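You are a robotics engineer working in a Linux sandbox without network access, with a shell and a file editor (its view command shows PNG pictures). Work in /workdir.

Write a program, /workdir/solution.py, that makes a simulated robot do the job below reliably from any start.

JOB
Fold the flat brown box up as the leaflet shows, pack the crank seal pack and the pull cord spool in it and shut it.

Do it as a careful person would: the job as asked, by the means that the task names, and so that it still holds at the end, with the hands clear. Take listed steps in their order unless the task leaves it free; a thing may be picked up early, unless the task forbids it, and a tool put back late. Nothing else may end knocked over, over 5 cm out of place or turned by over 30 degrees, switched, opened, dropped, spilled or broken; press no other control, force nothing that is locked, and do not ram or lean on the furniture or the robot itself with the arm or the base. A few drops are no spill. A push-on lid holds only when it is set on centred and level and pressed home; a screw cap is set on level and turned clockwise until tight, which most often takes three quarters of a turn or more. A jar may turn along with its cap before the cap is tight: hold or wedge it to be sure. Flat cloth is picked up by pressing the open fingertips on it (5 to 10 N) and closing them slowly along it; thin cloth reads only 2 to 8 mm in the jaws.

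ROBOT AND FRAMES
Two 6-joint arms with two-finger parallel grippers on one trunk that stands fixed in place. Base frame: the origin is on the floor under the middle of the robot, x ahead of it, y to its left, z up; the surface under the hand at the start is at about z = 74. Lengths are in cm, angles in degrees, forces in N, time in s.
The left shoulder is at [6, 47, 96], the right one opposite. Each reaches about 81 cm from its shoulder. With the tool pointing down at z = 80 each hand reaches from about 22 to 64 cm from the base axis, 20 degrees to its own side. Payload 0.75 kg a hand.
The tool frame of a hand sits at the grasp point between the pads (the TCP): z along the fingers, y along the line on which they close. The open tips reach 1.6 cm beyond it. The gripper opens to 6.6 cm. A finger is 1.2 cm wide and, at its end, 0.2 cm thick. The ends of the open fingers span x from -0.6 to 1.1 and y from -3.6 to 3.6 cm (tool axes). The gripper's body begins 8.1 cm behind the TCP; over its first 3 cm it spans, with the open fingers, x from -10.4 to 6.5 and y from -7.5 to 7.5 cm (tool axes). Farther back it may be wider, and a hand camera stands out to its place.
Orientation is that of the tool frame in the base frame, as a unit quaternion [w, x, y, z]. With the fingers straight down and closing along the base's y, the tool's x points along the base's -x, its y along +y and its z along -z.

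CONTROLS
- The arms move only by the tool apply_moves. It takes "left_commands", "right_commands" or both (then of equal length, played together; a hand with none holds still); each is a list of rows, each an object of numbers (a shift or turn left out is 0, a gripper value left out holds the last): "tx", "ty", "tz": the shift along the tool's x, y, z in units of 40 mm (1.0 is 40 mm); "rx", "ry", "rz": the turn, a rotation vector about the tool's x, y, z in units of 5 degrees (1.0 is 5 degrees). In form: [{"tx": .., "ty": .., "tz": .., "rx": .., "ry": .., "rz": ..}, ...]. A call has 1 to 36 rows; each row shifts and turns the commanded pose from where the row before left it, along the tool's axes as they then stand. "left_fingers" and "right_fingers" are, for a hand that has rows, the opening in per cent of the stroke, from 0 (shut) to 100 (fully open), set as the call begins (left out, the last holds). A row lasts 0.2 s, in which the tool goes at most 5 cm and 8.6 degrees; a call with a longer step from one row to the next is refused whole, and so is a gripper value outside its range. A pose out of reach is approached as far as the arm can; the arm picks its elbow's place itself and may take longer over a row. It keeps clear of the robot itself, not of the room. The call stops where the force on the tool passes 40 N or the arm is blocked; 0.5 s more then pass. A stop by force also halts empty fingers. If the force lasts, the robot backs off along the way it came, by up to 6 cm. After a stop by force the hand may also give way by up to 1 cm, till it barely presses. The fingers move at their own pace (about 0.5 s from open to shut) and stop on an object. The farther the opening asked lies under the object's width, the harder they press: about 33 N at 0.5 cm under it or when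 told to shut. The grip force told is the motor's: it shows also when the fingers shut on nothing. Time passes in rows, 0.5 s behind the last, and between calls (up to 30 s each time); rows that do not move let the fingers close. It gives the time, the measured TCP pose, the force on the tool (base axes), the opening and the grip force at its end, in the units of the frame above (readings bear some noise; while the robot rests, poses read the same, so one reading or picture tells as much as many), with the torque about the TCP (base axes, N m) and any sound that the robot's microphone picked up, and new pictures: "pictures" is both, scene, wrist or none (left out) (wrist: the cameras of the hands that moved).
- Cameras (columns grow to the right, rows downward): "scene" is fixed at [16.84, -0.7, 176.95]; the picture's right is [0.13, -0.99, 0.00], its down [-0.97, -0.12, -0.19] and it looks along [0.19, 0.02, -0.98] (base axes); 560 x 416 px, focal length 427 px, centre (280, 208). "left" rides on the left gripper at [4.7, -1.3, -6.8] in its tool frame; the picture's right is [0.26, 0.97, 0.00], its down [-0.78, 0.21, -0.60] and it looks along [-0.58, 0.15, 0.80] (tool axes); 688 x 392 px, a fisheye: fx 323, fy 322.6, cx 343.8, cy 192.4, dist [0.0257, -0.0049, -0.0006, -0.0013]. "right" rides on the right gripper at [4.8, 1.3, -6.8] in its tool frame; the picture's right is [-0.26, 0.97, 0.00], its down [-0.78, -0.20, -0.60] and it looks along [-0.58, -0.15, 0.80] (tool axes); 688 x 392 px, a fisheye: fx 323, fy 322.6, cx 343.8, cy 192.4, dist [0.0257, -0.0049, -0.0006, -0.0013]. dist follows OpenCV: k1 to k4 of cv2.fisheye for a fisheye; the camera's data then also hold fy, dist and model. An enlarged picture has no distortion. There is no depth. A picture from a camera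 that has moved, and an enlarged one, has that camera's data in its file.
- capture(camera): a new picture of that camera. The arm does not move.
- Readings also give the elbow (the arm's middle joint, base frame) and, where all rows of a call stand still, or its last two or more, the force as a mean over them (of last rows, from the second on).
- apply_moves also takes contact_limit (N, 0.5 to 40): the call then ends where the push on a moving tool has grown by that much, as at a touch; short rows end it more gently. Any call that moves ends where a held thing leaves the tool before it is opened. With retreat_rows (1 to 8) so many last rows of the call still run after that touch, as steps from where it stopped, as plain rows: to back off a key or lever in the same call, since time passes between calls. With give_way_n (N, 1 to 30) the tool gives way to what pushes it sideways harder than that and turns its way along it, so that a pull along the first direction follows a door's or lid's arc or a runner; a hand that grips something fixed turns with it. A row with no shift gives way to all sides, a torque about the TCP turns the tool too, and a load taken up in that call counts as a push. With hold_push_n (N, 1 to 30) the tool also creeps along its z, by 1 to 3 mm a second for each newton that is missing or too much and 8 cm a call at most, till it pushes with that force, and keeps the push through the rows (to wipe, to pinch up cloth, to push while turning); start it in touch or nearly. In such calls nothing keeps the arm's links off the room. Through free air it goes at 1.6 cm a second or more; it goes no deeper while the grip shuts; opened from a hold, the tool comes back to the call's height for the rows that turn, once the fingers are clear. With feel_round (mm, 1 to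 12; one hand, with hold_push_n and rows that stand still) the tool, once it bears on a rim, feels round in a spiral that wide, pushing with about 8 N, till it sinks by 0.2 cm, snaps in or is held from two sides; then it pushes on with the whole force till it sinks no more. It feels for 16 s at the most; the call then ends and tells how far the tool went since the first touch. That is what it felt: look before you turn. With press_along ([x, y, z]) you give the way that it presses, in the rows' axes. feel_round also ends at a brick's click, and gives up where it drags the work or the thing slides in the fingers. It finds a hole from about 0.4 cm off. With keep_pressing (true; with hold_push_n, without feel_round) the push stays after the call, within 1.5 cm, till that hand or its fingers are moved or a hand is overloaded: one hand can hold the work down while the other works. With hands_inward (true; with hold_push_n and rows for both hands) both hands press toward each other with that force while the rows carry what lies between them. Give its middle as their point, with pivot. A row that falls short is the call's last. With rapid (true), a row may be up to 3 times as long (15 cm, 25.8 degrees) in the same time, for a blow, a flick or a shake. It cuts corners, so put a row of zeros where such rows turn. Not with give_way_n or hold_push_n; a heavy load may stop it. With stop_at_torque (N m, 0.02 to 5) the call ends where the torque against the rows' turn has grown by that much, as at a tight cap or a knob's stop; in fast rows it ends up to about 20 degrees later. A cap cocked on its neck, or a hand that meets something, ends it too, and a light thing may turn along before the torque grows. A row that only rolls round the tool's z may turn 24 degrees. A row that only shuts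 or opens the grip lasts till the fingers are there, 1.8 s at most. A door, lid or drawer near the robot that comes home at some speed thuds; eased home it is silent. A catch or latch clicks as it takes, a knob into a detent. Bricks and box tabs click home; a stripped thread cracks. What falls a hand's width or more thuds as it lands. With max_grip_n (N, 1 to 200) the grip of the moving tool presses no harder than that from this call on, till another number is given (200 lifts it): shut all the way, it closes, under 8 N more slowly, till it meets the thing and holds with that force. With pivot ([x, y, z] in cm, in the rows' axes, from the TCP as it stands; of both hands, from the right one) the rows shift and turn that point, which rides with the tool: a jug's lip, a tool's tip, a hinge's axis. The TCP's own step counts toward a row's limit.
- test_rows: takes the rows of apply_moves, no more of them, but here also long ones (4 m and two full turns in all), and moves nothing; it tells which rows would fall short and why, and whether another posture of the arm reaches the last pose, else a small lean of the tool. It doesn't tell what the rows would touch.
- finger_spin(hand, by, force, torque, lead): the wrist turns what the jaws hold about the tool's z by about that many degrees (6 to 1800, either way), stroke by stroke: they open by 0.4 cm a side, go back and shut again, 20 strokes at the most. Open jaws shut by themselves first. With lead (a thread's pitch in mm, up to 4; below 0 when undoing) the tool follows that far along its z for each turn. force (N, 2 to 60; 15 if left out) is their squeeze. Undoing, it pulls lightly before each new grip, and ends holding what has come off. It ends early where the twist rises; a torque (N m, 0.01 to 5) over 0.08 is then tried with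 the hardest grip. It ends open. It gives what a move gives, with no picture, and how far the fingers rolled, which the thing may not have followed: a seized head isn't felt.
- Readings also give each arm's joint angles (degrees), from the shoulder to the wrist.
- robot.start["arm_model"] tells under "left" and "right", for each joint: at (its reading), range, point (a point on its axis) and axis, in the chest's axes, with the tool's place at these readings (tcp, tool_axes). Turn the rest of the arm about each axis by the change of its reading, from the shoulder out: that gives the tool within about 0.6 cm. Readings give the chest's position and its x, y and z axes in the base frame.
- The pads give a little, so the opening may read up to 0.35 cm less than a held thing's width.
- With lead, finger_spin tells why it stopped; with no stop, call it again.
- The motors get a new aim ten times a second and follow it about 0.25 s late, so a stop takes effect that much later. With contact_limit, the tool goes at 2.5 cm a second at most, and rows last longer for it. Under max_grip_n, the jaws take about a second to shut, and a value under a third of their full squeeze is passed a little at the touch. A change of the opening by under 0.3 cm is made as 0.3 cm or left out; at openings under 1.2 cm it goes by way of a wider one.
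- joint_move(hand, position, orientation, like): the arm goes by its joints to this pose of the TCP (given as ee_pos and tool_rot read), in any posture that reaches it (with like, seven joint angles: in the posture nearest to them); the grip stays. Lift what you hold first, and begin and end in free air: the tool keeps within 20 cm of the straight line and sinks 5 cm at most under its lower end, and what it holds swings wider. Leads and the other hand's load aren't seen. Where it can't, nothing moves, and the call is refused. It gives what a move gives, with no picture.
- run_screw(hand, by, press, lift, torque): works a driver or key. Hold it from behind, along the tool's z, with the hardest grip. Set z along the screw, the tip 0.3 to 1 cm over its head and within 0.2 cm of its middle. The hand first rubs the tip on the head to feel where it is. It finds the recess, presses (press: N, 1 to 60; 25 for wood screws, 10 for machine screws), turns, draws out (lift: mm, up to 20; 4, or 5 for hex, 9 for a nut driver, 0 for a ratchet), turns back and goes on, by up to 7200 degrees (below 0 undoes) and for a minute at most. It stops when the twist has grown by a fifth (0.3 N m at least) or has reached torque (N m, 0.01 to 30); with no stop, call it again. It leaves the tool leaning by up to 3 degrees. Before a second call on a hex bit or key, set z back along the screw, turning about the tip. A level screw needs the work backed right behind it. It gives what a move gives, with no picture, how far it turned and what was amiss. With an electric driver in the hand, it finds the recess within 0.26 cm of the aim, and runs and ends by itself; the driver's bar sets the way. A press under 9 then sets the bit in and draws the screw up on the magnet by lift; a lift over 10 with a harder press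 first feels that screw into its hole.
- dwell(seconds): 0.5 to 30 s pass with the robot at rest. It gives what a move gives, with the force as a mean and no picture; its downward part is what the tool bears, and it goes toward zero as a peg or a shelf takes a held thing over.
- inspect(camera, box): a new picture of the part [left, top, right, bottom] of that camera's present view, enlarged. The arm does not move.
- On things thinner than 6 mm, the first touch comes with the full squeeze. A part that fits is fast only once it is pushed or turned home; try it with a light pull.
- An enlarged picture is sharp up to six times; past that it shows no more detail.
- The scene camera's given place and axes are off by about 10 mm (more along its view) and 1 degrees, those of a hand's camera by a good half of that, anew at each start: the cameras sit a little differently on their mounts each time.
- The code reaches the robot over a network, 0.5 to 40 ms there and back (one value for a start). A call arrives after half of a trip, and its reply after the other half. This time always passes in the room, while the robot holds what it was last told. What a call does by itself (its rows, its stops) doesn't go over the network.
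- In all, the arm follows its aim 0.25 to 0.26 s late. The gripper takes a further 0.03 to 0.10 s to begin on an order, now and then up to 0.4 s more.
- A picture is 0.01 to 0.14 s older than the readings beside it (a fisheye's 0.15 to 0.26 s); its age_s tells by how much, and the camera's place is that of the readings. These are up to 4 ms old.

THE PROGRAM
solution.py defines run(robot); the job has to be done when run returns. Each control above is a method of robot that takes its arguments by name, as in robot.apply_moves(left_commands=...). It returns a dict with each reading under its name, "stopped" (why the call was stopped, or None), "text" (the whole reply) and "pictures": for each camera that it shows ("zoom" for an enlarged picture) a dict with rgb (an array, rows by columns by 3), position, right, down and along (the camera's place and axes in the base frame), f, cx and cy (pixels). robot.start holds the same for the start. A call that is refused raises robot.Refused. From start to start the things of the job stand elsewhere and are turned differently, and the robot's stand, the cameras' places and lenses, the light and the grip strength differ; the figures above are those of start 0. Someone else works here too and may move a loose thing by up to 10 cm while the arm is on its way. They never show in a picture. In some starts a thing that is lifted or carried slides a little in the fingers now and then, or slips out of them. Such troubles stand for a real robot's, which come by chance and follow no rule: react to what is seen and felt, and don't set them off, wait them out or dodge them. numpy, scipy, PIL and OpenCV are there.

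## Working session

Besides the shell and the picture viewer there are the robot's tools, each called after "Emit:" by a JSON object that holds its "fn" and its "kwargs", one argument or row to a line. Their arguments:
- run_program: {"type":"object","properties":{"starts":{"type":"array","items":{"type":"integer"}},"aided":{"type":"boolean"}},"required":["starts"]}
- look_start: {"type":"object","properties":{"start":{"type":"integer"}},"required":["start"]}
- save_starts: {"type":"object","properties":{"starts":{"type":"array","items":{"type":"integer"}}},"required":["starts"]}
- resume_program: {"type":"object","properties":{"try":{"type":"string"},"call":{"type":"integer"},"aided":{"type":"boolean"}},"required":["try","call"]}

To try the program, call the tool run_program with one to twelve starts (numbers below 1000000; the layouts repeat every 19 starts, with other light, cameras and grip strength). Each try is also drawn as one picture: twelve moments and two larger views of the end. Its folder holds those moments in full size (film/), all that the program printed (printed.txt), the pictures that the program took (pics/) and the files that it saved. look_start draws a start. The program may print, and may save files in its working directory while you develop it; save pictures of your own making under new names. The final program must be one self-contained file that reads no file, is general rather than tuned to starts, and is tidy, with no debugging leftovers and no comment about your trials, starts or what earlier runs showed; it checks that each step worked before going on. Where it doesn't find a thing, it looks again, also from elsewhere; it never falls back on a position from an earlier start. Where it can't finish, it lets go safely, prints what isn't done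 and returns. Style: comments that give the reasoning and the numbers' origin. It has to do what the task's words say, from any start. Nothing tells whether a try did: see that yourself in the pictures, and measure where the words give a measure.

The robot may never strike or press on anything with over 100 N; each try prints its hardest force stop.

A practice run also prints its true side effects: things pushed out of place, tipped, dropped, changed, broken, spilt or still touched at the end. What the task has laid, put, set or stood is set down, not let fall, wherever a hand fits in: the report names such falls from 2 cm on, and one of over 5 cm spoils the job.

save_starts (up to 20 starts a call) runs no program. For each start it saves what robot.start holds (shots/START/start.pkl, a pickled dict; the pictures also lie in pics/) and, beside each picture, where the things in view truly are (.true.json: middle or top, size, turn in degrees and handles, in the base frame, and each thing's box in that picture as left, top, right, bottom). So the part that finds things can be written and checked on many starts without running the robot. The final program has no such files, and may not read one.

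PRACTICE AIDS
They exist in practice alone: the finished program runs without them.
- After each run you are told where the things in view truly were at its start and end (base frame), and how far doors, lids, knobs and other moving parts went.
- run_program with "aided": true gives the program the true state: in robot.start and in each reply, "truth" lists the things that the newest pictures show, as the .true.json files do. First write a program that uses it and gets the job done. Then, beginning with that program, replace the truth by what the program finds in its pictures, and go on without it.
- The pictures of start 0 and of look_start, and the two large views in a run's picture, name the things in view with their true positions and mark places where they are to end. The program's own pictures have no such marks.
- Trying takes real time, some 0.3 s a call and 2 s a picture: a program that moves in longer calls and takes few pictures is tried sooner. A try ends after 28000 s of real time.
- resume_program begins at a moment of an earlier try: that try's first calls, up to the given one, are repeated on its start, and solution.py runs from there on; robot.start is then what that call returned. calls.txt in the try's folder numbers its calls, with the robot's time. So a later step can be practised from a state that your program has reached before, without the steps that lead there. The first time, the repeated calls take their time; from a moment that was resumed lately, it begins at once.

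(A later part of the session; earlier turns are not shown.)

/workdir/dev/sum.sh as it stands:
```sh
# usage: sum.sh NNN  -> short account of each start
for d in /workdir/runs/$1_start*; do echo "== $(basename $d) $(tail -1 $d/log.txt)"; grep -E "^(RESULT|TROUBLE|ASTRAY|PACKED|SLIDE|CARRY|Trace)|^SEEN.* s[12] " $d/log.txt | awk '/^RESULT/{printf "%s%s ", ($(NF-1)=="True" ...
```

Emit:
{"fn": "run_program", "kwargs": {
  "starts": [0,1,2,3,5,8,11,12],
  "aided": true
}}

```text
start 0: the program ran to its end; ended at 1171 s after 686 calls; force stops 0; side effects: none; picture: runs/053_start0/film.png
truly, at the start (base frame, cm): flat brown box middle [31.1, 10.9, 74.1], turned -3.0 degrees; crank seal pack middle [32.3, -23.6, 74.9], turned -144.0 degrees; flat brown box inside top [31.1, 11.1, 74.3], turned -3.0 degrees; pull cord spool middle [52.4, -24.4, 75.0], turned -159.0 degrees; flat brown box inner wall middle [30.2, -6.1, 74.1], turned to -0.0 degrees (shut 90.0, open 0.0); flat brown box back wall middle [31.7, 21.5, 74.1], turned to -0.0 degrees (shut 90.0, open 0.0); flat brown box wall top middle [30.4, -2.9, 74.1], turned to -0.0 degrees (shut 90.0, open 0.0); flat brown box right side middle [42.7, 10.3, 74.1], turned to -0.0 degrees (shut 90.0, open 0.0); flat brown box right back ear middle [43.2, 20.5, 74.1], turned to 0.0 degrees (shut 90.0, open 0.0); flat brown box front wall middle [30.6, 0.3, 74.1], turned to -0.0 degrees (shut 90.0, open 0.0); flat brown box left side middle [19.6, 11.5, 74.1], turned to -0.0 degrees (shut 90.0, open 0.0); flat brown box left back ear middle [20.1, 21.7, 74.1], turned to 0.0 degrees (shut 90.0, open 0.0); flat brown box right front ear middle [42.1, 0.0, 74.1], turned to -0.0 degrees (shut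 90.0, open 0.0); flat brown box lid middle [32.2, 31.5, 74.1], turned to 0.0 degrees (shut 90.0, open 0.0); flat brown box left front ear middle [19.0, 1.2, 74.1], turned to -0.0 degrees (shut 90.0, open 0.0); flat brown box right lid wing middle [42.6, 31.3, 74.1], turned to 0.0 degrees (shut 90.0, open 0.0)
truly, at the end (base frame, cm): flat brown box middle [39.1, -2.3, 74.1], turned 0.0 degrees; crank seal pack middle [37.2, -1.8, 75.2], turned -89.0 degrees; flat brown box inside top [39.1, -2.2, 74.3], turned 0.0 degrees; pull cord spool middle [43.7, -1.9, 75.3], turned -158.0 degrees; flat brown box lid flap middle [39.2, -6.4, 91.0], turned to -7.9 degrees (shut 90.0, open 0.0); flat brown box wall top middle [39.2, -9.7, 80.0], turned to 80.5 degrees (shut 90.0, open 0.0); flat brown box front wall middle [39.2, -10.0, 77.1], turned to 89.6 degrees (shut 90.0, open 0.0); flat brown box inner wall middle [39.2, -9.3, 77.2], turned to 98.7 degrees (shut 90.0, open 0.0); flat brown box left lid wing middle [31.0, -1.1, 83.1], turned to 92.3 degrees (shut 90.0, open 0.0); flat brown box lid middle [39.1, 0.7, 84.6], turned to 57.3 degrees (shut 90.0, open 0.0); flat brown box left back ear middle [33.4, 5.0, 77.0], turned to 89.3 degrees (shut 90.0, open 0.0); flat brown box back wall middle [39.1, 5.7, 77.0], turned to 82.2 degrees (shut 90.0, open 0.0)
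truly, parts that move: flat brown box inner wall turns from 90 (shut) to 0 (open) degrees: -0 at the start, -0.1 to 109.4 on the way, 98.7 at the end; flat brown box back wall turns from 90 (shut) to 0 (open) degrees: -0 at the start, -4.9 to 90.4 on the way, 82.2 at the end; flat brown box wall top turns from 90 (shut) to 0 (open) degrees: -0 at the start, -0.6 to 97.3 on the way, 80.5 at the end; flat brown box right side turns from 90 (shut) to 0 (open) degrees: -0 at the start, -0 to 158.2 on the way, 89.5 at the end; flat brown box right back ear turns from 90 (shut) to 0 (open) degrees: 0 at the start, -68.3 to 152.4 on the way, 89.1 at the end; flat brown box front wall turns from 90 (shut) to 0 (open) degrees: -0 at the start, -1.4 to 90.4 on the way, 89.6 at the end; flat brown box left side turns from 90 (shut) to 0 (open) degrees: -0 at the start, -0 to 157.1 on the way, 90.5 at the end; flat brown box left back ear turns from 90 (shut) to 0 (open) degrees: 0 at the start, -65.3 to 156 on the way, 89.3 at the end
Trouble: the box does not stay where it is seen
Trouble: the box does not stay where it is seen
Trouble: failed to shut the lid
Not done: shut the lid

start 1: the program ran to its end; ended at 901 s after 509 calls; force stops 0; side effects: none; picture: runs/053_start1/film.png
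truly, at the start (base frame, cm): flat brown box middle [32.0, 11.5, 74.1], turned 2.0 degrees; crank seal pack middle [30.2, -30.9, 74.9], turned -1.0 degrees; flat brown box inside top [32.0, 11.6, 74.3], turned 2.0 degrees; pull cord spool middle [34.4, -18.1, 75.0], turned -73.0 degrees; flat brown box front wall middle [32.4, 0.9, 74.1], turned to -0.0 degrees (shut 90.0, open 0.0); flat brown box wall top middle [32.4, -2.3, 74.1], turned to -0.0 degrees (shut 90.0, open 0.0); flat brown box left front ear middle [20.8, 0.9, 74.1], turned to -0.0 degrees (shut 90.0, open 0.0); flat brown box left side middle [20.5, 11.1, 74.1], turned to -0.0 degrees (shut 90.0, open 0.0); flat brown box inner wall middle [32.5, -5.5, 74.1], turned to -0.0 degrees (shut 90.0, open 0.0); flat brown box right front ear middle [43.9, 1.5, 74.1], turned to -0.0 degrees (shut 90.0, open 0.0); flat brown box right side middle [43.6, 11.8, 74.1], turned to -0.0 degrees (shut 90.0, open 0.0); flat brown box back wall middle [31.7, 22.0, 74.1], turned to -0.0 degrees (shut 90.0, open 0.0); flat brown box left back ear middle [20.2, 21.4, 74.1], turned to 0.0 degrees (shut 90.0, open 0.0); flat brown box right back ear middle [43.3, 22.1, 74.1], turned to 0.0 degrees (shut 90.0, open 0.0); flat brown box lid middle [31.4, 32.1, 74.1], turned to 0.0 degrees (shut 90.0, open 0.0); flat brown box left lid wing middle [21.0, 32.1, 74.1], turned to 0.0 degrees (shut 90.0, open 0.0)
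truly, at the end (base frame, cm): flat brown box inside top [34.9, -2.0, 74.3], turned -8.0 degrees; flat brown box wall top middle [33.9, -9.5, 80.0], turned to 81.1 degrees (shut 90.0, open 0.0); flat brown box left back ear middle [30.3, 5.9, 77.1], turned to 89.5 degrees (shut 90.0, open 0.0); flat brown box front wall middle [33.9, -9.8, 77.1], turned to 89.6 degrees (shut 90.0, open 0.0); flat brown box left lid wing middle [26.9, -0.6, 77.4], turned to 92.0 degrees (shut 90.0, open 0.0); flat brown box inner wall middle [34.0, -9.1, 77.2], turned to 98.1 degrees (shut 90.0, open 0.0); flat brown box left side middle [26.3, -1.0, 77.1], turned to 89.7 degrees (shut 90.0, open 0.0); flat brown box back wall middle [36.0, 5.5, 77.1], turned to 88.0 degrees (shut 90.0, open 0.0); flat brown box lid middle [35.0, -1.5, 79.6], turned to 94.7 degrees (shut 90.0, open 0.0)
truly, parts that move: flat brown box front wall turns from 90 (shut) to 0 (open) degrees: -0 at the start, -1.6 to 90.2 on the way, 89.6 at the end; flat brown box wall top turns from 90 (shut) to 0 (open) degrees: -0 at the start, -0.6 to 97.2 on the way, 81.1 at the end; flat brown box left front ear turns from 90 (shut) to 0 (open) degrees: -0 at the start, -47.1 to 156.2 on the way, 89.6 at the end; flat brown box left side turns from 90 (shut) to 0 (open) degrees: -0 at the start, -0 to 151.7 on the way, 89.7 at the end; flat brown box inner wall turns from 90 (shut) to 0 (open) degrees: -0 at the start, -0 to 110.1 on the way, 98.1 at the end; flat brown box right front ear turns from 90 (shut) to 0 (open) degrees: -0 at the start, -67.1 to 153.8 on the way, 89.6 at the end; flat brown box right side turns from 90 (shut) to 0 (open) degrees: -0 at the start, -0 to 157.7 on the way, 89.8 at the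 end; flat brown box back wall turns from 90 (shut) to 0 (open) degrees: -0 at the start, -3.1 to 90.4 on the way, 88 at the end
The box is folded, packed and shut.

start 2: the program ran to its end; ended at 1256 s after 688 calls; force stops 1, the hardest at 40 N; side effects: none; picture: runs/053_start2/film.png
truly, at the start (base frame, cm): flat brown box middle [44.1, 25.6, 74.1], turned 21.0 degrees; crank seal pack middle [28.1, -4.4, 74.9], turned 32.0 degrees; flat brown box inside top [44.1, 25.7, 74.3], turned 21.0 degrees; pull cord spool middle [52.5, -3.3, 75.0], turned 89.0 degrees; flat brown box left back ear middle [29.7, 31.0, 74.1], turned to 0.0 degrees (shut 90.0, open 0.0); flat brown box left side middle [33.4, 21.4, 74.1], turned to -0.0 degrees (shut 90.0, open 0.0); flat brown box back wall middle [40.3, 35.4, 74.1], turned to -0.0 degrees (shut 90.0, open 0.0); flat brown box left lid wing middle [26.9, 41.3, 74.1], turned to 0.0 degrees (shut 90.0, open 0.0); flat brown box lid middle [36.7, 44.8, 74.1], turned to 0.0 degrees (shut 90.0, open 0.0); flat brown box left front ear middle [37.1, 11.8, 74.1], turned to -0.0 degrees (shut 90.0, open 0.0); flat brown box front wall middle [48.0, 15.7, 74.1], turned to -0.0 degrees (shut 90.0, open 0.0); flat brown box right back ear middle [51.2, 39.3, 74.1], turned to 0.0 degrees (shut 90.0, open 0.0); flat brown box right side middle [54.9, 29.7, 74.1], turned to -0.0 degrees (shut 90.0, open 0.0); flat brown box wall top middle [49.1, 12.7, 74.1], turned to -0.0 degrees (shut 90.0, open 0.0); flat brown box right lid wing middle [46.3, 48.9, 74.1], turned to 0.0 degrees (shut 90.0, open 0.0); flat brown box inner wall middle [50.3, 9.7, 74.1], turned to -0.0 degrees (shut 90.0, open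 0.0)
truly, at the end (base frame, cm): flat brown box middle [38.1, 1.4, 74.1], turned -2.0 degrees; crank seal pack middle [35.9, 2.1, 75.2], turned 89.0 degrees; flat brown box inside top [38.1, 1.6, 74.3], turned -2.0 degrees; pull cord spool middle [42.1, 1.6, 75.3], turned -125.0 degrees; flat brown box lid flap middle [38.0, -2.7, 91.0], turned to -8.1 degrees (shut 90.0, open 0.0); flat brown box lid middle [38.2, 4.4, 84.5], turned to 57.5 degrees (shut 90.0, open 0.0); flat brown box left back ear middle [32.6, 8.9, 77.1], turned to 89.1 degrees (shut 90.0, open 0.0); flat brown box left lid wing middle [30.0, 2.9, 83.1], turned to 91.3 degrees (shut 90.0, open 0.0); flat brown box back wall middle [38.3, 9.5, 77.0], turned to 82.3 degrees (shut 90.0, open 0.0); flat brown box wall top middle [37.9, -5.9, 80.0], turned to 81.0 degrees (shut 90.0, open 0.0); flat brown box right back ear middle [44.0, 8.6, 77.1], turned to 89.2 degrees (shut 90.0, open 0.0); flat brown box front wall middle [37.9, -6.3, 77.1], turned to 89.6 degrees (shut 90.0, open 0.0); flat brown box inner wall middle [37.9, -5.6, 77.2], turned to 98.2 degrees (shut 90.0, open 0.0); flat brown box right lid wing middle [46.3, 2.5, 83.1], turned to 90.2 degrees (shut 90.0, open 0.0)
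truly, parts that move: flat brown box left back ear turns from 90 (shut) to 0 (open) degrees: 0 at the start, -50 to 156.2 on the way, 89.1 at the end; flat brown box left side turns from 90 (shut) to 0 (open) degrees: -0 at the start, -0 to 152.6 on the way, 89.8 at the end; flat brown box back wall turns from 90 (shut) to 0 (open) degrees: -0 at the start, -2.9 to 90.4 on the way, 82.3 at the end; flat brown box left lid wing turns from 90 (shut) to 0 (open) degrees: 0 at the start, 0 to 161.6 on the way, 91.3 at the end; flat brown box lid turns from 90 (shut) to 0 (open) degrees: 0 at the start, -2.2 to 93.8 on the way, 57.5 at the end; flat brown box left front ear turns from 90 (shut) to 0 (open) degrees: -0 at the start, -50 to 154.8 on the way, 89.6 at the end; flat brown box front wall turns from 90 (shut) to 0 (open) degrees: -0 at the start, -0.1 to 90.4 on the way, 89.6 at the end; flat brown box right back ear turns from 90 (shut) to 0 (open) degrees: 0 at the start, -64.5 to 152.8 on the way, 89.2 at the end
Trouble: the left hand was stopped (stopped in row 4 (right hand): the force on the tool passed its limit at 40 N (the readings are from after the stop); the commanded pose is now the measured one)
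Trouble: the box does not stay where it is seen
Trouble: the box does not stay where it is seen
Trouble: failed to shut the lid
Not done: shut the lid

start 3: the program ran to its end; ended at 685 s after 388 calls; force stops 1, the hardest at 49 N; side effects: none; picture: runs/053_start3/film.png
truly, at the start (base frame, cm): flat brown box middle [30.8, 4.0, 74.1], turned 22.0 degrees; crank seal pack middle [26.7, -27.8, 74.9], turned 113.0 degrees; flat brown box inside top [30.7, 4.2, 74.3], turned 22.0 degrees; pull cord spool middle [47.9, -21.7, 75.0], turned 159.0 degrees; flat brown box right side middle [41.5, 8.4, 74.1], turned to -0.0 degrees (shut 90.0, open 0.0); flat brown box back wall middle [26.8, 13.8, 74.1], turned to -0.0 degrees (shut 90.0, open 0.0); flat brown box right back ear middle [37.6, 17.9, 74.1], turned to 0.0 degrees (shut 90.0, open 0.0); flat brown box front wall middle [34.8, -5.7, 74.1], turned to -0.0 degrees (shut 90.0, open 0.0); flat brown box right front ear middle [45.4, -1.0, 74.1], turned to -0.0 degrees (shut 90.0, open 0.0); flat brown box inner wall middle [37.3, -11.7, 74.1], turned to -0.0 degrees (shut 90.0, open 0.0); flat brown box wall top middle [36.1, -8.7, 74.1], turned to -0.0 degrees (shut 90.0, open 0.0); flat brown box left side middle [20.1, -0.4, 74.1], turned to -0.0 degrees (shut 90.0, open 0.0); flat brown box left back ear middle [16.2, 9.1, 74.1], turned to 0.0 degrees (shut 90.0, open 0.0); flat brown box lid middle [23.0, 23.1, 74.1], turned to -0.0 degrees (shut 90.0, open 0.0); flat brown box left front ear middle [24.0, -9.8, 74.1], turned to -0.0 degrees (shut 90.0, open 0.0); flat brown box right lid wing middle [32.4, 27.4, 74.1], turned to 0.0 degrees (shut 90.0, open 0.0)
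truly, at the end (base frame, cm): flat brown box middle [35.9, 1.8, 74.1], turned -7.0 degrees; crank seal pack middle [26.7, -27.8, 74.9], turned 113.0 degrees; flat brown box inside top [35.9, 2.0, 74.3], turned -7.0 degrees; pull cord spool middle [47.9, -21.7, 75.0], turned 159.0 degrees; flat brown box lid flap middle [39.5, 31.8, 76.1], turned to 0.6 degrees (shut 90.0, open 0.0); flat brown box left lid wing middle [28.1, 23.8, 75.4], turned to 0.3 degrees (shut 90.0, open 0.0); flat brown box lid middle [38.4, 22.3, 75.3], turned to -1.5 degrees (shut 90.0, open 0.0); flat brown box inner wall middle [34.7, -8.4, 80.7], turned to 69.3 degrees (shut 90.0, open 0.0); flat brown box wall top middle [34.5, -10.2, 78.3], turned to 23.1 degrees (shut 90.0, open 0.0); flat brown box left back ear middle [31.2, 9.9, 77.0], turned to 87.4 degrees (shut 90.0, open 0.0); flat brown box right lid wing middle [48.7, 21.4, 75.4], turned to 0.2 degrees (shut 90.0, open 0.0); flat brown box back wall middle [37.2, 12.3, 74.5], turned to 6.0 degrees (shut 90.0, open 0.0); flat brown box front wall middle [34.8, -7.9, 76.1], turned to 41.5 degrees (shut 90.0, open 0.0); flat brown box right back ear middle [42.5, 8.6, 77.0], turned to 86.6 degrees (shut 90.0, open 0.0); flat brown box left front ear middle [29.4, -4.8, 77.0], turned to 88.7 degrees (shut 90.0, open 0.0); flat brown box right front ear middle [40.7, -6.2, 77.0], turned to 88.6 degrees (shut 90.0, open 0.0)
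truly, parts that move: flat brown box right side turns from 90 (shut) to 0 (open) degrees: -0 at the start, -0 to 154.1 on the way, 90.5 at the end; flat brown box back wall turns from 90 (shut) to 0 (open) degrees: -0 at the start, -1.2 to 19.1 on the way, 6 at the end; flat brown box right back ear turns from 90 (shut) to 0 (open) degrees: 0 at the start, -55.4 to 152.6 on the way, 86.6 at the end; flat brown box front wall turns from 90 (shut) to 0 (open) degrees: -0 at the start, -1.6 to 90.5 on the way, 41.5 at the end; flat brown box right front ear turns from 90 (shut) to 0 (open) degrees: -0 at the start, -55.4 to 154.6 on the way, 88.6 at the end; flat brown box inner wall turns from 90 (shut) to 0 (open) degrees: -0 at the start, -0 to 126.8 on the way, 69.3 at the end; flat brown box wall top turns from 90 (shut) to 0 (open) degrees: -0 at the start, -0.6 to 61 on the way, 23.1 at the end; flat brown box left side turns from 90 (shut) to 0 (open) degrees: -0 at the start, -0 to 154.2 on the way, 90.7 at the end
Trouble: the right hand was stopped (stopped in row 7 (right hand): the force on the tool passed its limit at 49 N (the readings are from after the stop); the commanded pose is now the measured one)
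Trouble: failed to roll the front wall over the ears
Not done: roll the front wall over the ears; lift the lid's edge; stand the back wall up; turn up the far wing; fold in the far wing; turn up the near wing; fold in the near wing; fold in the lid's flap; pack the crank seal pack; pack the pull cord spool; shut the lid

start 5: the program ran to its end; ended at 905 s after 521 calls; force stops 0; side effects: none; picture: runs/053_start5/film.png
truly, at the start (base frame, cm): flat brown box middle [37.3, 10.1, 74.1], turned -1.0 degrees; crank seal pack middle [42.9, -27.1, 74.9], turned 149.0 degrees; flat brown box inside top [37.3, 10.2, 74.3], turned -1.0 degrees; pull cord spool middle [41.2, -16.9, 75.0], turned -87.0 degrees; flat brown box inner wall middle [37.1, -6.9, 74.1], turned to -0.0 degrees (shut 90.0, open 0.0); flat brown box left side middle [25.7, 10.2, 74.1], turned to -0.0 degrees (shut 90.0, open 0.0); flat brown box left front ear middle [25.6, -0.1, 74.1], turned to -0.0 degrees (shut 90.0, open 0.0); flat brown box wall top middle [37.1, -3.8, 74.1], turned to -0.0 degrees (shut 90.0, open 0.0); flat brown box front wall middle [37.2, -0.5, 74.1], turned to -0.0 degrees (shut 90.0, open 0.0); flat brown box left back ear middle [25.9, 20.5, 74.1], turned to 0.0 degrees (shut 90.0, open 0.0); flat brown box back wall middle [37.4, 20.6, 74.1], turned to -0.0 degrees (shut 90.0, open 0.0); flat brown box right front ear middle [48.7, -0.3, 74.1], turned to -0.0 degrees (shut 90.0, open 0.0); flat brown box right side middle [48.8, 9.9, 74.1], turned to -0.0 degrees (shut 90.0, open 0.0); flat brown box left lid wing middle [27.1, 31.2, 74.1], turned to 0.0 degrees (shut 90.0, open 0.0); flat brown box right back ear middle [49.0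, 20.2, 74.1], turned to 0.0 degrees (shut 90.0, open 0.0); flat brown box lid middle [37.5, 30.7, 74.1], turned to 0.0 degrees (shut 90.0, open 0.0)
truly, at the end (base frame, cm): flat brown box inside top [34.5, 0.1, 74.3], turned -9.0 degrees; flat brown box wall top middle [33.3, -7.3, 80.0], turned to 79.8 degrees (shut 90.0, open 0.0); flat brown box left back ear middle [30.0, 8.1, 77.1], turned to 89.5 degrees (shut 90.0, open 0.0); flat brown box front wall middle [33.2, -7.6, 77.1], turned to 89.6 degrees (shut 90.0, open 0.0); flat brown box inner wall middle [33.3, -6.9, 77.2], turned to 99.4 degrees (shut 90.0, open 0.0); flat brown box back wall middle [35.8, 7.6, 77.1], turned to 88.0 degrees (shut 90.0, open 0.0); flat brown box left front ear middle [27.6, -6.4, 77.1], turned to 89.6 degrees (shut 90.0, open 0.0); flat brown box lid flap middle [33.4, -6.5, 76.8], turned to 85.2 degrees (shut 90.0, open 0.0)
truly, parts that move: flat brown box inner wall turns from 90 (shut) to 0 (open) degrees: -0 at the start, -0 to 111.5 on the way, 99.4 at the end; flat brown box left side turns from 90 (shut) to 0 (open) degrees: -0 at the start, -0 to 151.9 on the way, 89.7 at the end; flat brown box left front ear turns from 90 (shut) to 0 (open) degrees: -0 at the start, -47.7 to 151.9 on the way, 89.6 at the end; flat brown box wall top turns from 90 (shut) to 0 (open) degrees: -0 at the start, -0.7 to 97.1 on the way, 79.8 at the end; flat brown box front wall turns from 90 (shut) to 0 (open) degrees: -0 at the start, -0.2 to 90 on the way, 89.6 at the end; flat brown box left back ear turns from 90 (shut) to 0 (open) degrees: 0 at the start, -47.6 to 154.7 on the way, 89.5 at the end; flat brown box back wall turns from 90 (shut) to 0 (open) degrees: -0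 at the start, -1 to 90.4 on the way, 88 at the end; flat brown box right front ear turns from 90 (shut) to 0 (open) degrees: -0 at the start, -68.4 to 154.6 on the way, 89.6 at the end
The box is folded, packed and shut.

start 8: the program ran to its end; ended at 705 s after 412 calls; force stops 1, the hardest at 40 N; side effects: none; picture: runs/053_start8/film.png
truly, at the start (base frame, cm): flat brown box middle [28.1, 8.7, 74.1], turned -37.0 degrees; crank seal pack middle [34.2, -18.2, 74.9], turned -53.0 degrees; flat brown box inside top [28.2, 8.8, 74.3], turned -37.0 degrees; pull cord spool middle [47.6, -17.6, 75.0], turned 134.0 degrees; flat brown box back wall middle [34.4, 17.1, 74.1], turned to -0.0 degrees (shut 90.0, open 0.0); flat brown box right back ear middle [43.5, 10.0, 74.1], turned to 0.0 degrees (shut 90.0, open 0.0); flat brown box lid middle [40.4, 25.2, 74.1], turned to -0.0 degrees (shut 90.0, open 0.0); flat brown box right lid wing middle [48.9, 19.3, 74.1], turned to 0.0 degrees (shut 90.0, open 0.0); flat brown box right side middle [37.4, 1.8, 74.1], turned to -0.0 degrees (shut 90.0, open 0.0); flat brown box left back ear middle [24.9, 23.8, 74.1], turned to 0.0 degrees (shut 90.0, open 0.0); flat brown box left lid wing middle [32.2, 31.7, 74.1], turned to 0.0 degrees (shut 90.0, open 0.0); flat brown box lid flap middle [46.1, 32.9, 74.1], turned to 0.0 degrees (shut 90.0, open 0.0); flat brown box left side middle [18.8, 15.5, 74.1], turned to -0.0 degrees (shut 90.0, open 0.0); flat brown box front wall middle [21.8, 0.2, 74.1], turned to -0.0 degrees (shut 90.0, open 0.0); flat brown box right front ear middle [31.2, -6.5, 74.1], turned to -0.0 degrees (shut 90.0, open 0.0); leaflet middle [68.4, 24.4, 87.3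], turned -102.0 degrees
truly, at the end (base frame, cm): flat brown box middle [33.7, 4.1, 74.1], turned -8.0 degrees; crank seal pack middle [31.1, -28.4, 74.9], turned -59.0 degrees; flat brown box inside top [33.7, 4.3, 74.3], turned -8.0 degrees; pull cord spool middle [47.6, -17.6, 75.0], turned 134.0 degrees; flat brown box left lid wing middle [26.3, 26.3, 74.8], turned to 0.2 degrees (shut 90.0, open 0.0); flat brown box left back ear middle [29.1, 12.2, 77.0], turned to 87.9 degrees (shut 90.0, open 0.0); flat brown box left side middle [25.2, 5.3, 77.1], turned to 90.9 degrees (shut 90.0, open 0.0); flat brown box wall top middle [32.1, -7.1, 79.0], turned to 31.3 degrees (shut 90.0, open 0.0); flat brown box inner wall middle [32.5, -4.6, 80.6], turned to 71.8 degrees (shut 90.0, open 0.0); flat brown box back wall middle [35.2, 14.6, 74.3], turned to 3.5 degrees (shut 90.0, open 0.0); flat brown box lid middle [36.5, 24.5, 74.7], turned to -1.7 degrees (shut 90.0, open 0.0); flat brown box left front ear middle [27.1, -2.4, 77.0], turned to 89.0 degrees (shut 90.0, open 0.0); flat brown box front wall middle [32.4, -5.3, 76.4], turned to 51.1 degrees (shut 90.0, open 0.0); flat brown box right back ear middle [40.4, 10.6, 77.1], turned to 88.6 degrees (shut 90.0, open 0.0); flat brown box lid flap middle [37.8, 34.0, 75.1], turned to 0.6 degrees (shut 90.0, open 0.0)
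truly, parts that move: flat brown box back wall turns from 90 (shut) to 0 (open) degrees: -0 at the start, -0.7 to 14.1 on the way, 3.5 at the end; flat brown box right back ear turns from 90 (shut) to 0 (open) degrees: 0 at the start, -68.4 to 154.7 on the way, 88.6 at the end; flat brown box lid turns from 90 (shut) to 0 (open) degrees: -0 at the start, -1.7 to 3.9 on the way, -1.7 at the end; flat brown box right lid wing turns from 90 (shut) to 0 (open) degrees: 0 at the start, 0 to 0.2 on the way, 0.2 at the end; flat brown box right side turns from 90 (shut) to 0 (open) degrees: -0 at the start, -0 to 158.1 on the way, 88.6 at the end; flat brown box left back ear turns from 90 (shut) to 0 (open) degrees: 0 at the start, -56.2 to 155.7 on the way, 87.9 at the end; flat brown box left lid wing turns from 90 (shut) to 0 (open) degrees: 0 at the start, 0 to 0.2 on the way, 0.2 at the end; flat brown box lid flap turns from 90 (shut) to 0 (open) degrees: 0 at the start, 0 to 0.6 on the way, 0.6 at the end
Trouble: the right hand was stopped (stopped in row 4 (left hand): the force on the tool passed its limit at 40 N (the readings are from after the stop); the commanded pose is now the measured one)
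Trouble: failed to roll the front wall over the ears
Not done: roll the front wall over the ears; lift the lid's edge; stand the back wall up; turn up the far wing; fold in the far wing; turn up the near wing; fold in the near wing; fold in the lid's flap; pack the crank seal pack; pack the pull cord spool; shut the lid

start 11: the program ran to its end; ended at 1170 s after 631 calls; force stops 0; side effects: none; picture: runs/053_start11/film.png
truly, at the start (base frame, cm): flat brown box middle [35.0, 1.1, 74.1], turned 30.0 degrees; crank seal pack middle [30.7, -30.8, 74.9], turned -128.0 degrees; flat brown box inside top [34.9, 1.2, 74.3], turned 30.0 degrees; pull cord spool middle [56.2, -28.8, 75.0], turned -178.0 degrees; flat brown box left side middle [25.1, -4.8, 74.1], turned to 0.0 degrees (shut 90.0, open 0.0); flat brown box back wall middle [29.7, 10.2, 74.1], turned to -0.0 degrees (shut 90.0, open 0.0); flat brown box left back ear middle [19.9, 4.1, 74.1], turned to 0.0 degrees (shut 90.0, open 0.0); flat brown box front wall middle [40.4, -8.0, 74.1], turned to -0.0 degrees (shut 90.0, open 0.0); flat brown box left front ear middle [30.3, -13.6, 74.1], turned to -0.0 degrees (shut 90.0, open 0.0); flat brown box right side middle [45.0, 6.9, 74.1], turned to -0.0 degrees (shut 90.0, open 0.0); flat brown box wall top middle [42.0, -10.8, 74.1], turned to -0.0 degrees (shut 90.0, open 0.0); flat brown box right back ear middle [39.8, 15.8, 74.1], turned to 0.0 degrees (shut 90.0, open 0.0); flat brown box lid middle [24.6, 18.9, 74.1], turned to -0.0 degrees (shut 90.0, open 0.0); flat brown box left lid wing middle [15.4, 13.9, 74.1], turned to 0.0 degrees (shut 90.0, open 0.0); flat brown box inner wall middle [43.7, -13.6, 74.1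], turned to -0.0 degrees (shut 90.0, open 0.0); flat brown box right front ear middle [50.2, -1.9, 74.1], turned to -0.0 degrees (shut 90.0, open 0.0)
truly, at the end (base frame, cm): flat brown box middle [36.3, 0.2, 74.1], turned -3.0 degrees; crank seal pack middle [34.2, 0.5, 75.2], turned -93.0 degrees; flat brown box inside top [36.3, 0.4, 74.3], turned -3.0 degrees; pull cord spool middle [40.5, 0.3, 75.3], turned 180.0 degrees; flat brown box lid flap middle [37.6, 25.4, 86.6], turned to 58.0 degrees (shut 90.0, open 0.0); flat brown box left lid wing middle [29.1, 18.8, 82.7], turned to 91.5 degrees (shut 90.0, open 0.0); flat brown box lid middle [37.3, 19.1, 80.6], turned to -0.6 degrees (shut 90.0, open 0.0); flat brown box right lid wing middle [45.3, 17.9, 82.7], turned to 94.3 degrees (shut 90.0, open 0.0); flat brown box wall top middle [35.9, -7.1, 80.0], turned to 80.3 degrees (shut 90.0, open 0.0); flat brown box left back ear middle [31.0, 7.9, 77.1], turned to 89.2 degrees (shut 90.0, open 0.0); flat brown box back wall middle [36.8, 10.4, 75.6], turned to 30.1 degrees (shut 90.0, open 0.0); flat brown box front wall middle [35.9, -7.4, 77.1], turned to 89.6 degrees (shut 90.0, open 0.0); flat brown box inner wall middle [35.9, -6.7, 77.2], turned to 98.9 degrees (shut 90.0, open 0.0); flat brown box right back ear middle [42.4, 7.3, 77.1], turned to 88.1 degrees (shut 90.0, open 0.0)
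truly, parts that move: flat brown box left side turns from 90 (shut) to 0 (open) degrees: 0 at the start, 0 to 154 on the way, 89.9 at the end; flat brown box back wall turns from 90 (shut) to 0 (open) degrees: -0 at the start, -2.3 to 89.9 on the way, 30.1 at the end; flat brown box left back ear turns from 90 (shut) to 0 (open) degrees: 0 at the start, -55.2 to 155.9 on the way, 89.2 at the end; flat brown box front wall turns from 90 (shut) to 0 (open) degrees: -0 at the start, -0.3 to 90 on the way, 89.6 at the end; flat brown box left front ear turns from 90 (shut) to 0 (open) degrees: -0 at the start, -55.2 to 156.4 on the way, 89.6 at the end; flat brown box right side turns from 90 (shut) to 0 (open) degrees: -0 at the start, -0 to 156.1 on the way, 89.9 at the end; flat brown box wall top turns from 90 (shut) to 0 (open) degrees: -0 at the start, -0.6 to 97 on the way, 80.3 at the end; flat brown box right back ear turns from 90 (shut) to 0 (open) degrees: 0 at the start, -62.1 to 153.7 on the way, 88.1 at the end
Trouble: the box does not stay where it is seen
Trouble: the box does not stay where it is seen
Trouble: the box does not stay where it is seen
Trouble: failed to shut the lid
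Not done: shut the lid

start 12: the program ran to its end; ended at 742 s after 426 calls; force stops 1, the hardest at 40 N; side effects: none; picture: runs/053_start12/film.png
truly, at the start (base frame, cm): flat brown box middle [38.0, 4.9, 74.1], turned 31.0 degrees; crank seal pack middle [41.0, -20.0, 74.9], turned -10.0 degrees; flat brown box inside top [37.9, 5.0, 74.3], turned 31.0 degrees; pull cord spool middle [46.1, -29.5, 75.0], turned -60.0 degrees; flat brown box left side middle [28.1, -1.1, 74.1], turned to -0.0 degrees (shut 90.0, open 0.0); flat brown box left back ear middle [22.8, 7.7, 74.1], turned to 0.0 degrees (shut 90.0, open 0.0); flat brown box back wall middle [32.5, 14.0, 74.1], turned to -0.0 degrees (shut 90.0, open 0.0); flat brown box left front ear middle [33.4, -9.9, 74.1], turned to -0.0 degrees (shut 90.0, open 0.0); flat brown box inner wall middle [46.8, -9.7, 74.1], turned to -0.0 degrees (shut 90.0, open 0.0); flat brown box front wall middle [43.4, -4.2, 74.1], turned to -0.0 degrees (shut 90.0, open 0.0); flat brown box wall top middle [45.1, -6.9, 74.1], turned to -0.0 degrees (shut 90.0, open 0.0); flat brown box left lid wing middle [18.3, 17.5, 74.1], turned to 0.0 degrees (shut 90.0, open 0.0); flat brown box lid middle [27.4, 22.6, 74.1], turned to -0.0 degrees (shut 90.0, open 0.0); flat brown box right side middle [47.9, 10.9, 74.1], turned to -0.0 degrees (shut 90.0, open 0.0); flat brown box right back ear middle [42.6, 19.6, 74.1], turned to 0.0 degrees (shut 90.0, open 0.0); flat brown box right front ear middle [53.2, 2.1, 74.1], turned to -0.0 degrees (shut 90.0, open 0.0)
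truly, at the end (base frame, cm): flat brown box middle [33.4, -1.1, 74.1], turned -8.0 degrees; crank seal pack middle [33.6, -33.4, 74.9], turned -1.0 degrees; flat brown box inside top [33.4, -0.9, 74.3], turned -8.0 degrees; pull cord spool middle [46.1, -29.5, 75.0], turned -60.0 degrees; flat brown box lid flap middle [37.5, 28.8, 75.5], turned to 0.6 degrees (shut 90.0, open 0.0); flat brown box left lid wing middle [25.9, 21.1, 75.0], turned to 0.3 degrees (shut 90.0, open 0.0); flat brown box inner wall middle [32.1, -10.5, 81.3], turned to 69.1 degrees (shut 90.0, open 0.0); flat brown box wall top middle [31.8, -12.4, 79.0], turned to 15.9 degrees (shut 90.0, open 0.0); flat brown box lid middle [36.2, 19.4, 75.0], turned to -1.6 degrees (shut 90.0, open 0.0); flat brown box front wall middle [32.1, -10.5, 76.4], turned to 50.5 degrees (shut 90.0, open 0.0); flat brown box right lid wing middle [46.5, 18.3, 75.0], turned to 0.2 degrees (shut 90.0, open 0.0); flat brown box right front ear middle [37.9, -9.2, 77.0], turned to 88.4 degrees (shut 90.0, open 0.0); flat brown box left front ear middle [26.7, -7.6, 77.0], turned to 89.0 degrees (shut 90.0, open 0.0); flat brown box left back ear middle [28.8, 7.1, 77.0], turned to 88.3 degrees (shut 90.0, open 0.0); flat brown box back wall middle [34.8, 9.4, 74.4], turned to 4.6 degrees (shut 90.0, open 0.0); flat brown box right back ear middle [40.0, 5.6, 77.0], turned to 87.1 degrees (shut 90.0, open 0.0)
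truly, parts that move: flat brown box left side turns from 90 (shut) to 0 (open) degrees: -0 at the start, -0 to 153.7 on the way, 90.7 at the end; flat brown box left back ear turns from 90 (shut) to 0 (open) degrees: 0 at the start, -54.2 to 155.9 on the way, 88.3 at the end; flat brown box back wall turns from 90 (shut) to 0 (open) degrees: -0 at the start, -0.6 to 16.1 on the way, 4.6 at the end; flat brown box left front ear turns from 90 (shut) to 0 (open) degrees: -0 at the start, -54.3 to 155.2 on the way, 89 at the end; flat brown box inner wall turns from 90 (shut) to 0 (open) degrees: -0 at the start, -0 to 126.7 on the way, 69.1 at the end; flat brown box front wall turns from 90 (shut) to 0 (open) degrees: -0 at the start, -0.3 to 90.5 on the way, 50.5 at the end; flat brown box wall top turns from 90 (shut) to 0 (open) degrees: -0 at the start, -0.7 to 60.8 on the way, 15.9 at the end; flat brown box left lid wing turns from 90 (shut) to 0 (open) degrees: 0 at the start, 0 to 0.3 on the way, 0.3 at the end
Trouble: the right hand was stopped (stopped in row 5 (right hand): the force on the tool passed its limit at 40 N (the readings are from after the stop); the commanded pose is now the measured one)
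Trouble: failed to roll the front wall over the ears
Not done: roll the front wall over the ears; lift the lid's edge; stand the back wall up; turn up the far wing; fold in the far wing; turn up the near wing; fold in the near wing; fold in the lid's flap; pack the crank seal pack; pack the pull cord spool; shut the lid
```

```bash
cd /workdir && sh dev/sum.sh 053 | cut -c1-200 | head -150
```

```text
== 053_start0 END cpu144
S S S 12.3 S S S 34.7 90.7 11.7 31.2 91.3 S 89.9 S 89.8 86.1 86.7 1.5 46.7 S 2 1.3 38.7 66.7 96.2 66.6 94.5 58.7 C [PACKED crank seal pack [-2.08  0.47  0.  ] 0.009479688306794786] C [PACKED pull cord
== 053_start1 END cpu88
11.3 33.8 91.3 S 10.6 31.4 89.5 S 87.8 S 89.8 87.1 86.9 2.1 45.0 S 2 1.5 36.8 67.6 97.2 66.8 93.7 57.8 C [PACKED crank seal pack [-2.27  0.42  0.  ] 0.00874139698775515] C [PACKED pull cord spool [3.8
== 053_start11 END cpu152
12.0 34.3 90.7 S 11.4 31.1 90.0 S 89.9 90.0 86.7 S 86.6 2.2 45.1 2 1.8 37.1 67.3 94.4 67.0 91.0 57.5 C [PACKED crank seal pack [-1.98  0.18  0.  ] 0.019637483120391735] C [PACKED pull cord spool [4.37
== 053_start12 END cpu91
12.0 31.9 C 90.9 S 11.0 32.3 90.2 S 89.8 89.9 86.3 S 86.9 2.2 45.5 0 0 0 [TROUBLE the right hand was stopped (stopped in row 5 (right hand): the force on the tool passed its limit at 4] !0 [TROUBLE fa
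== 053_start2 END cpu169
[ASTRAY right] C S S 11.1 34.4 91.2 S C S S [TROUBLE the left hand was stopped (stopped in row 4 (right hand): the force on the tool passed its limit at 40] !0.9 7.9 30.1 88.2 89.8 89.8 S 86.3 86.7 1.
== 053_start3 END cpu75
12.4 33.6 89.9 S 12.8 31.3 90.1 S 89.6 87.0 86.2 86.5 2.1 46.1 0 0 0 [TROUBLE the right hand was stopped (stopped in row 7 (right hand): the force on the tool passed its limit at 4] !0 [TROUBLE failed
== 053_start5 END cpu96
<#42 s1 mis36.6> <#42 s2 mis37.0> <#49 s1 mis28.7> <#49 s2 mis28.9> 12.6 34.5 91.6 S 11.5 29.5 88.5 89.7 87.1 S 86.6 86.6 2.1 45.8 S 2 1.3 37.3 67.2 96.8 67.1 93.7 57.0 C [PACKED crank seal pack [-2.1
== 053_start8 END cpu86
C 8.7 32.2 93.0 S 14.6 32.8 89.8 89.6 87.0 S 87.0 87.0 2.2 44.9 0 [TROUBLE the right hand was stopped (stopped in row 4 (left hand): the force on the tool passed its limit at 40] !0 0 0 [TROUBLE faile
```

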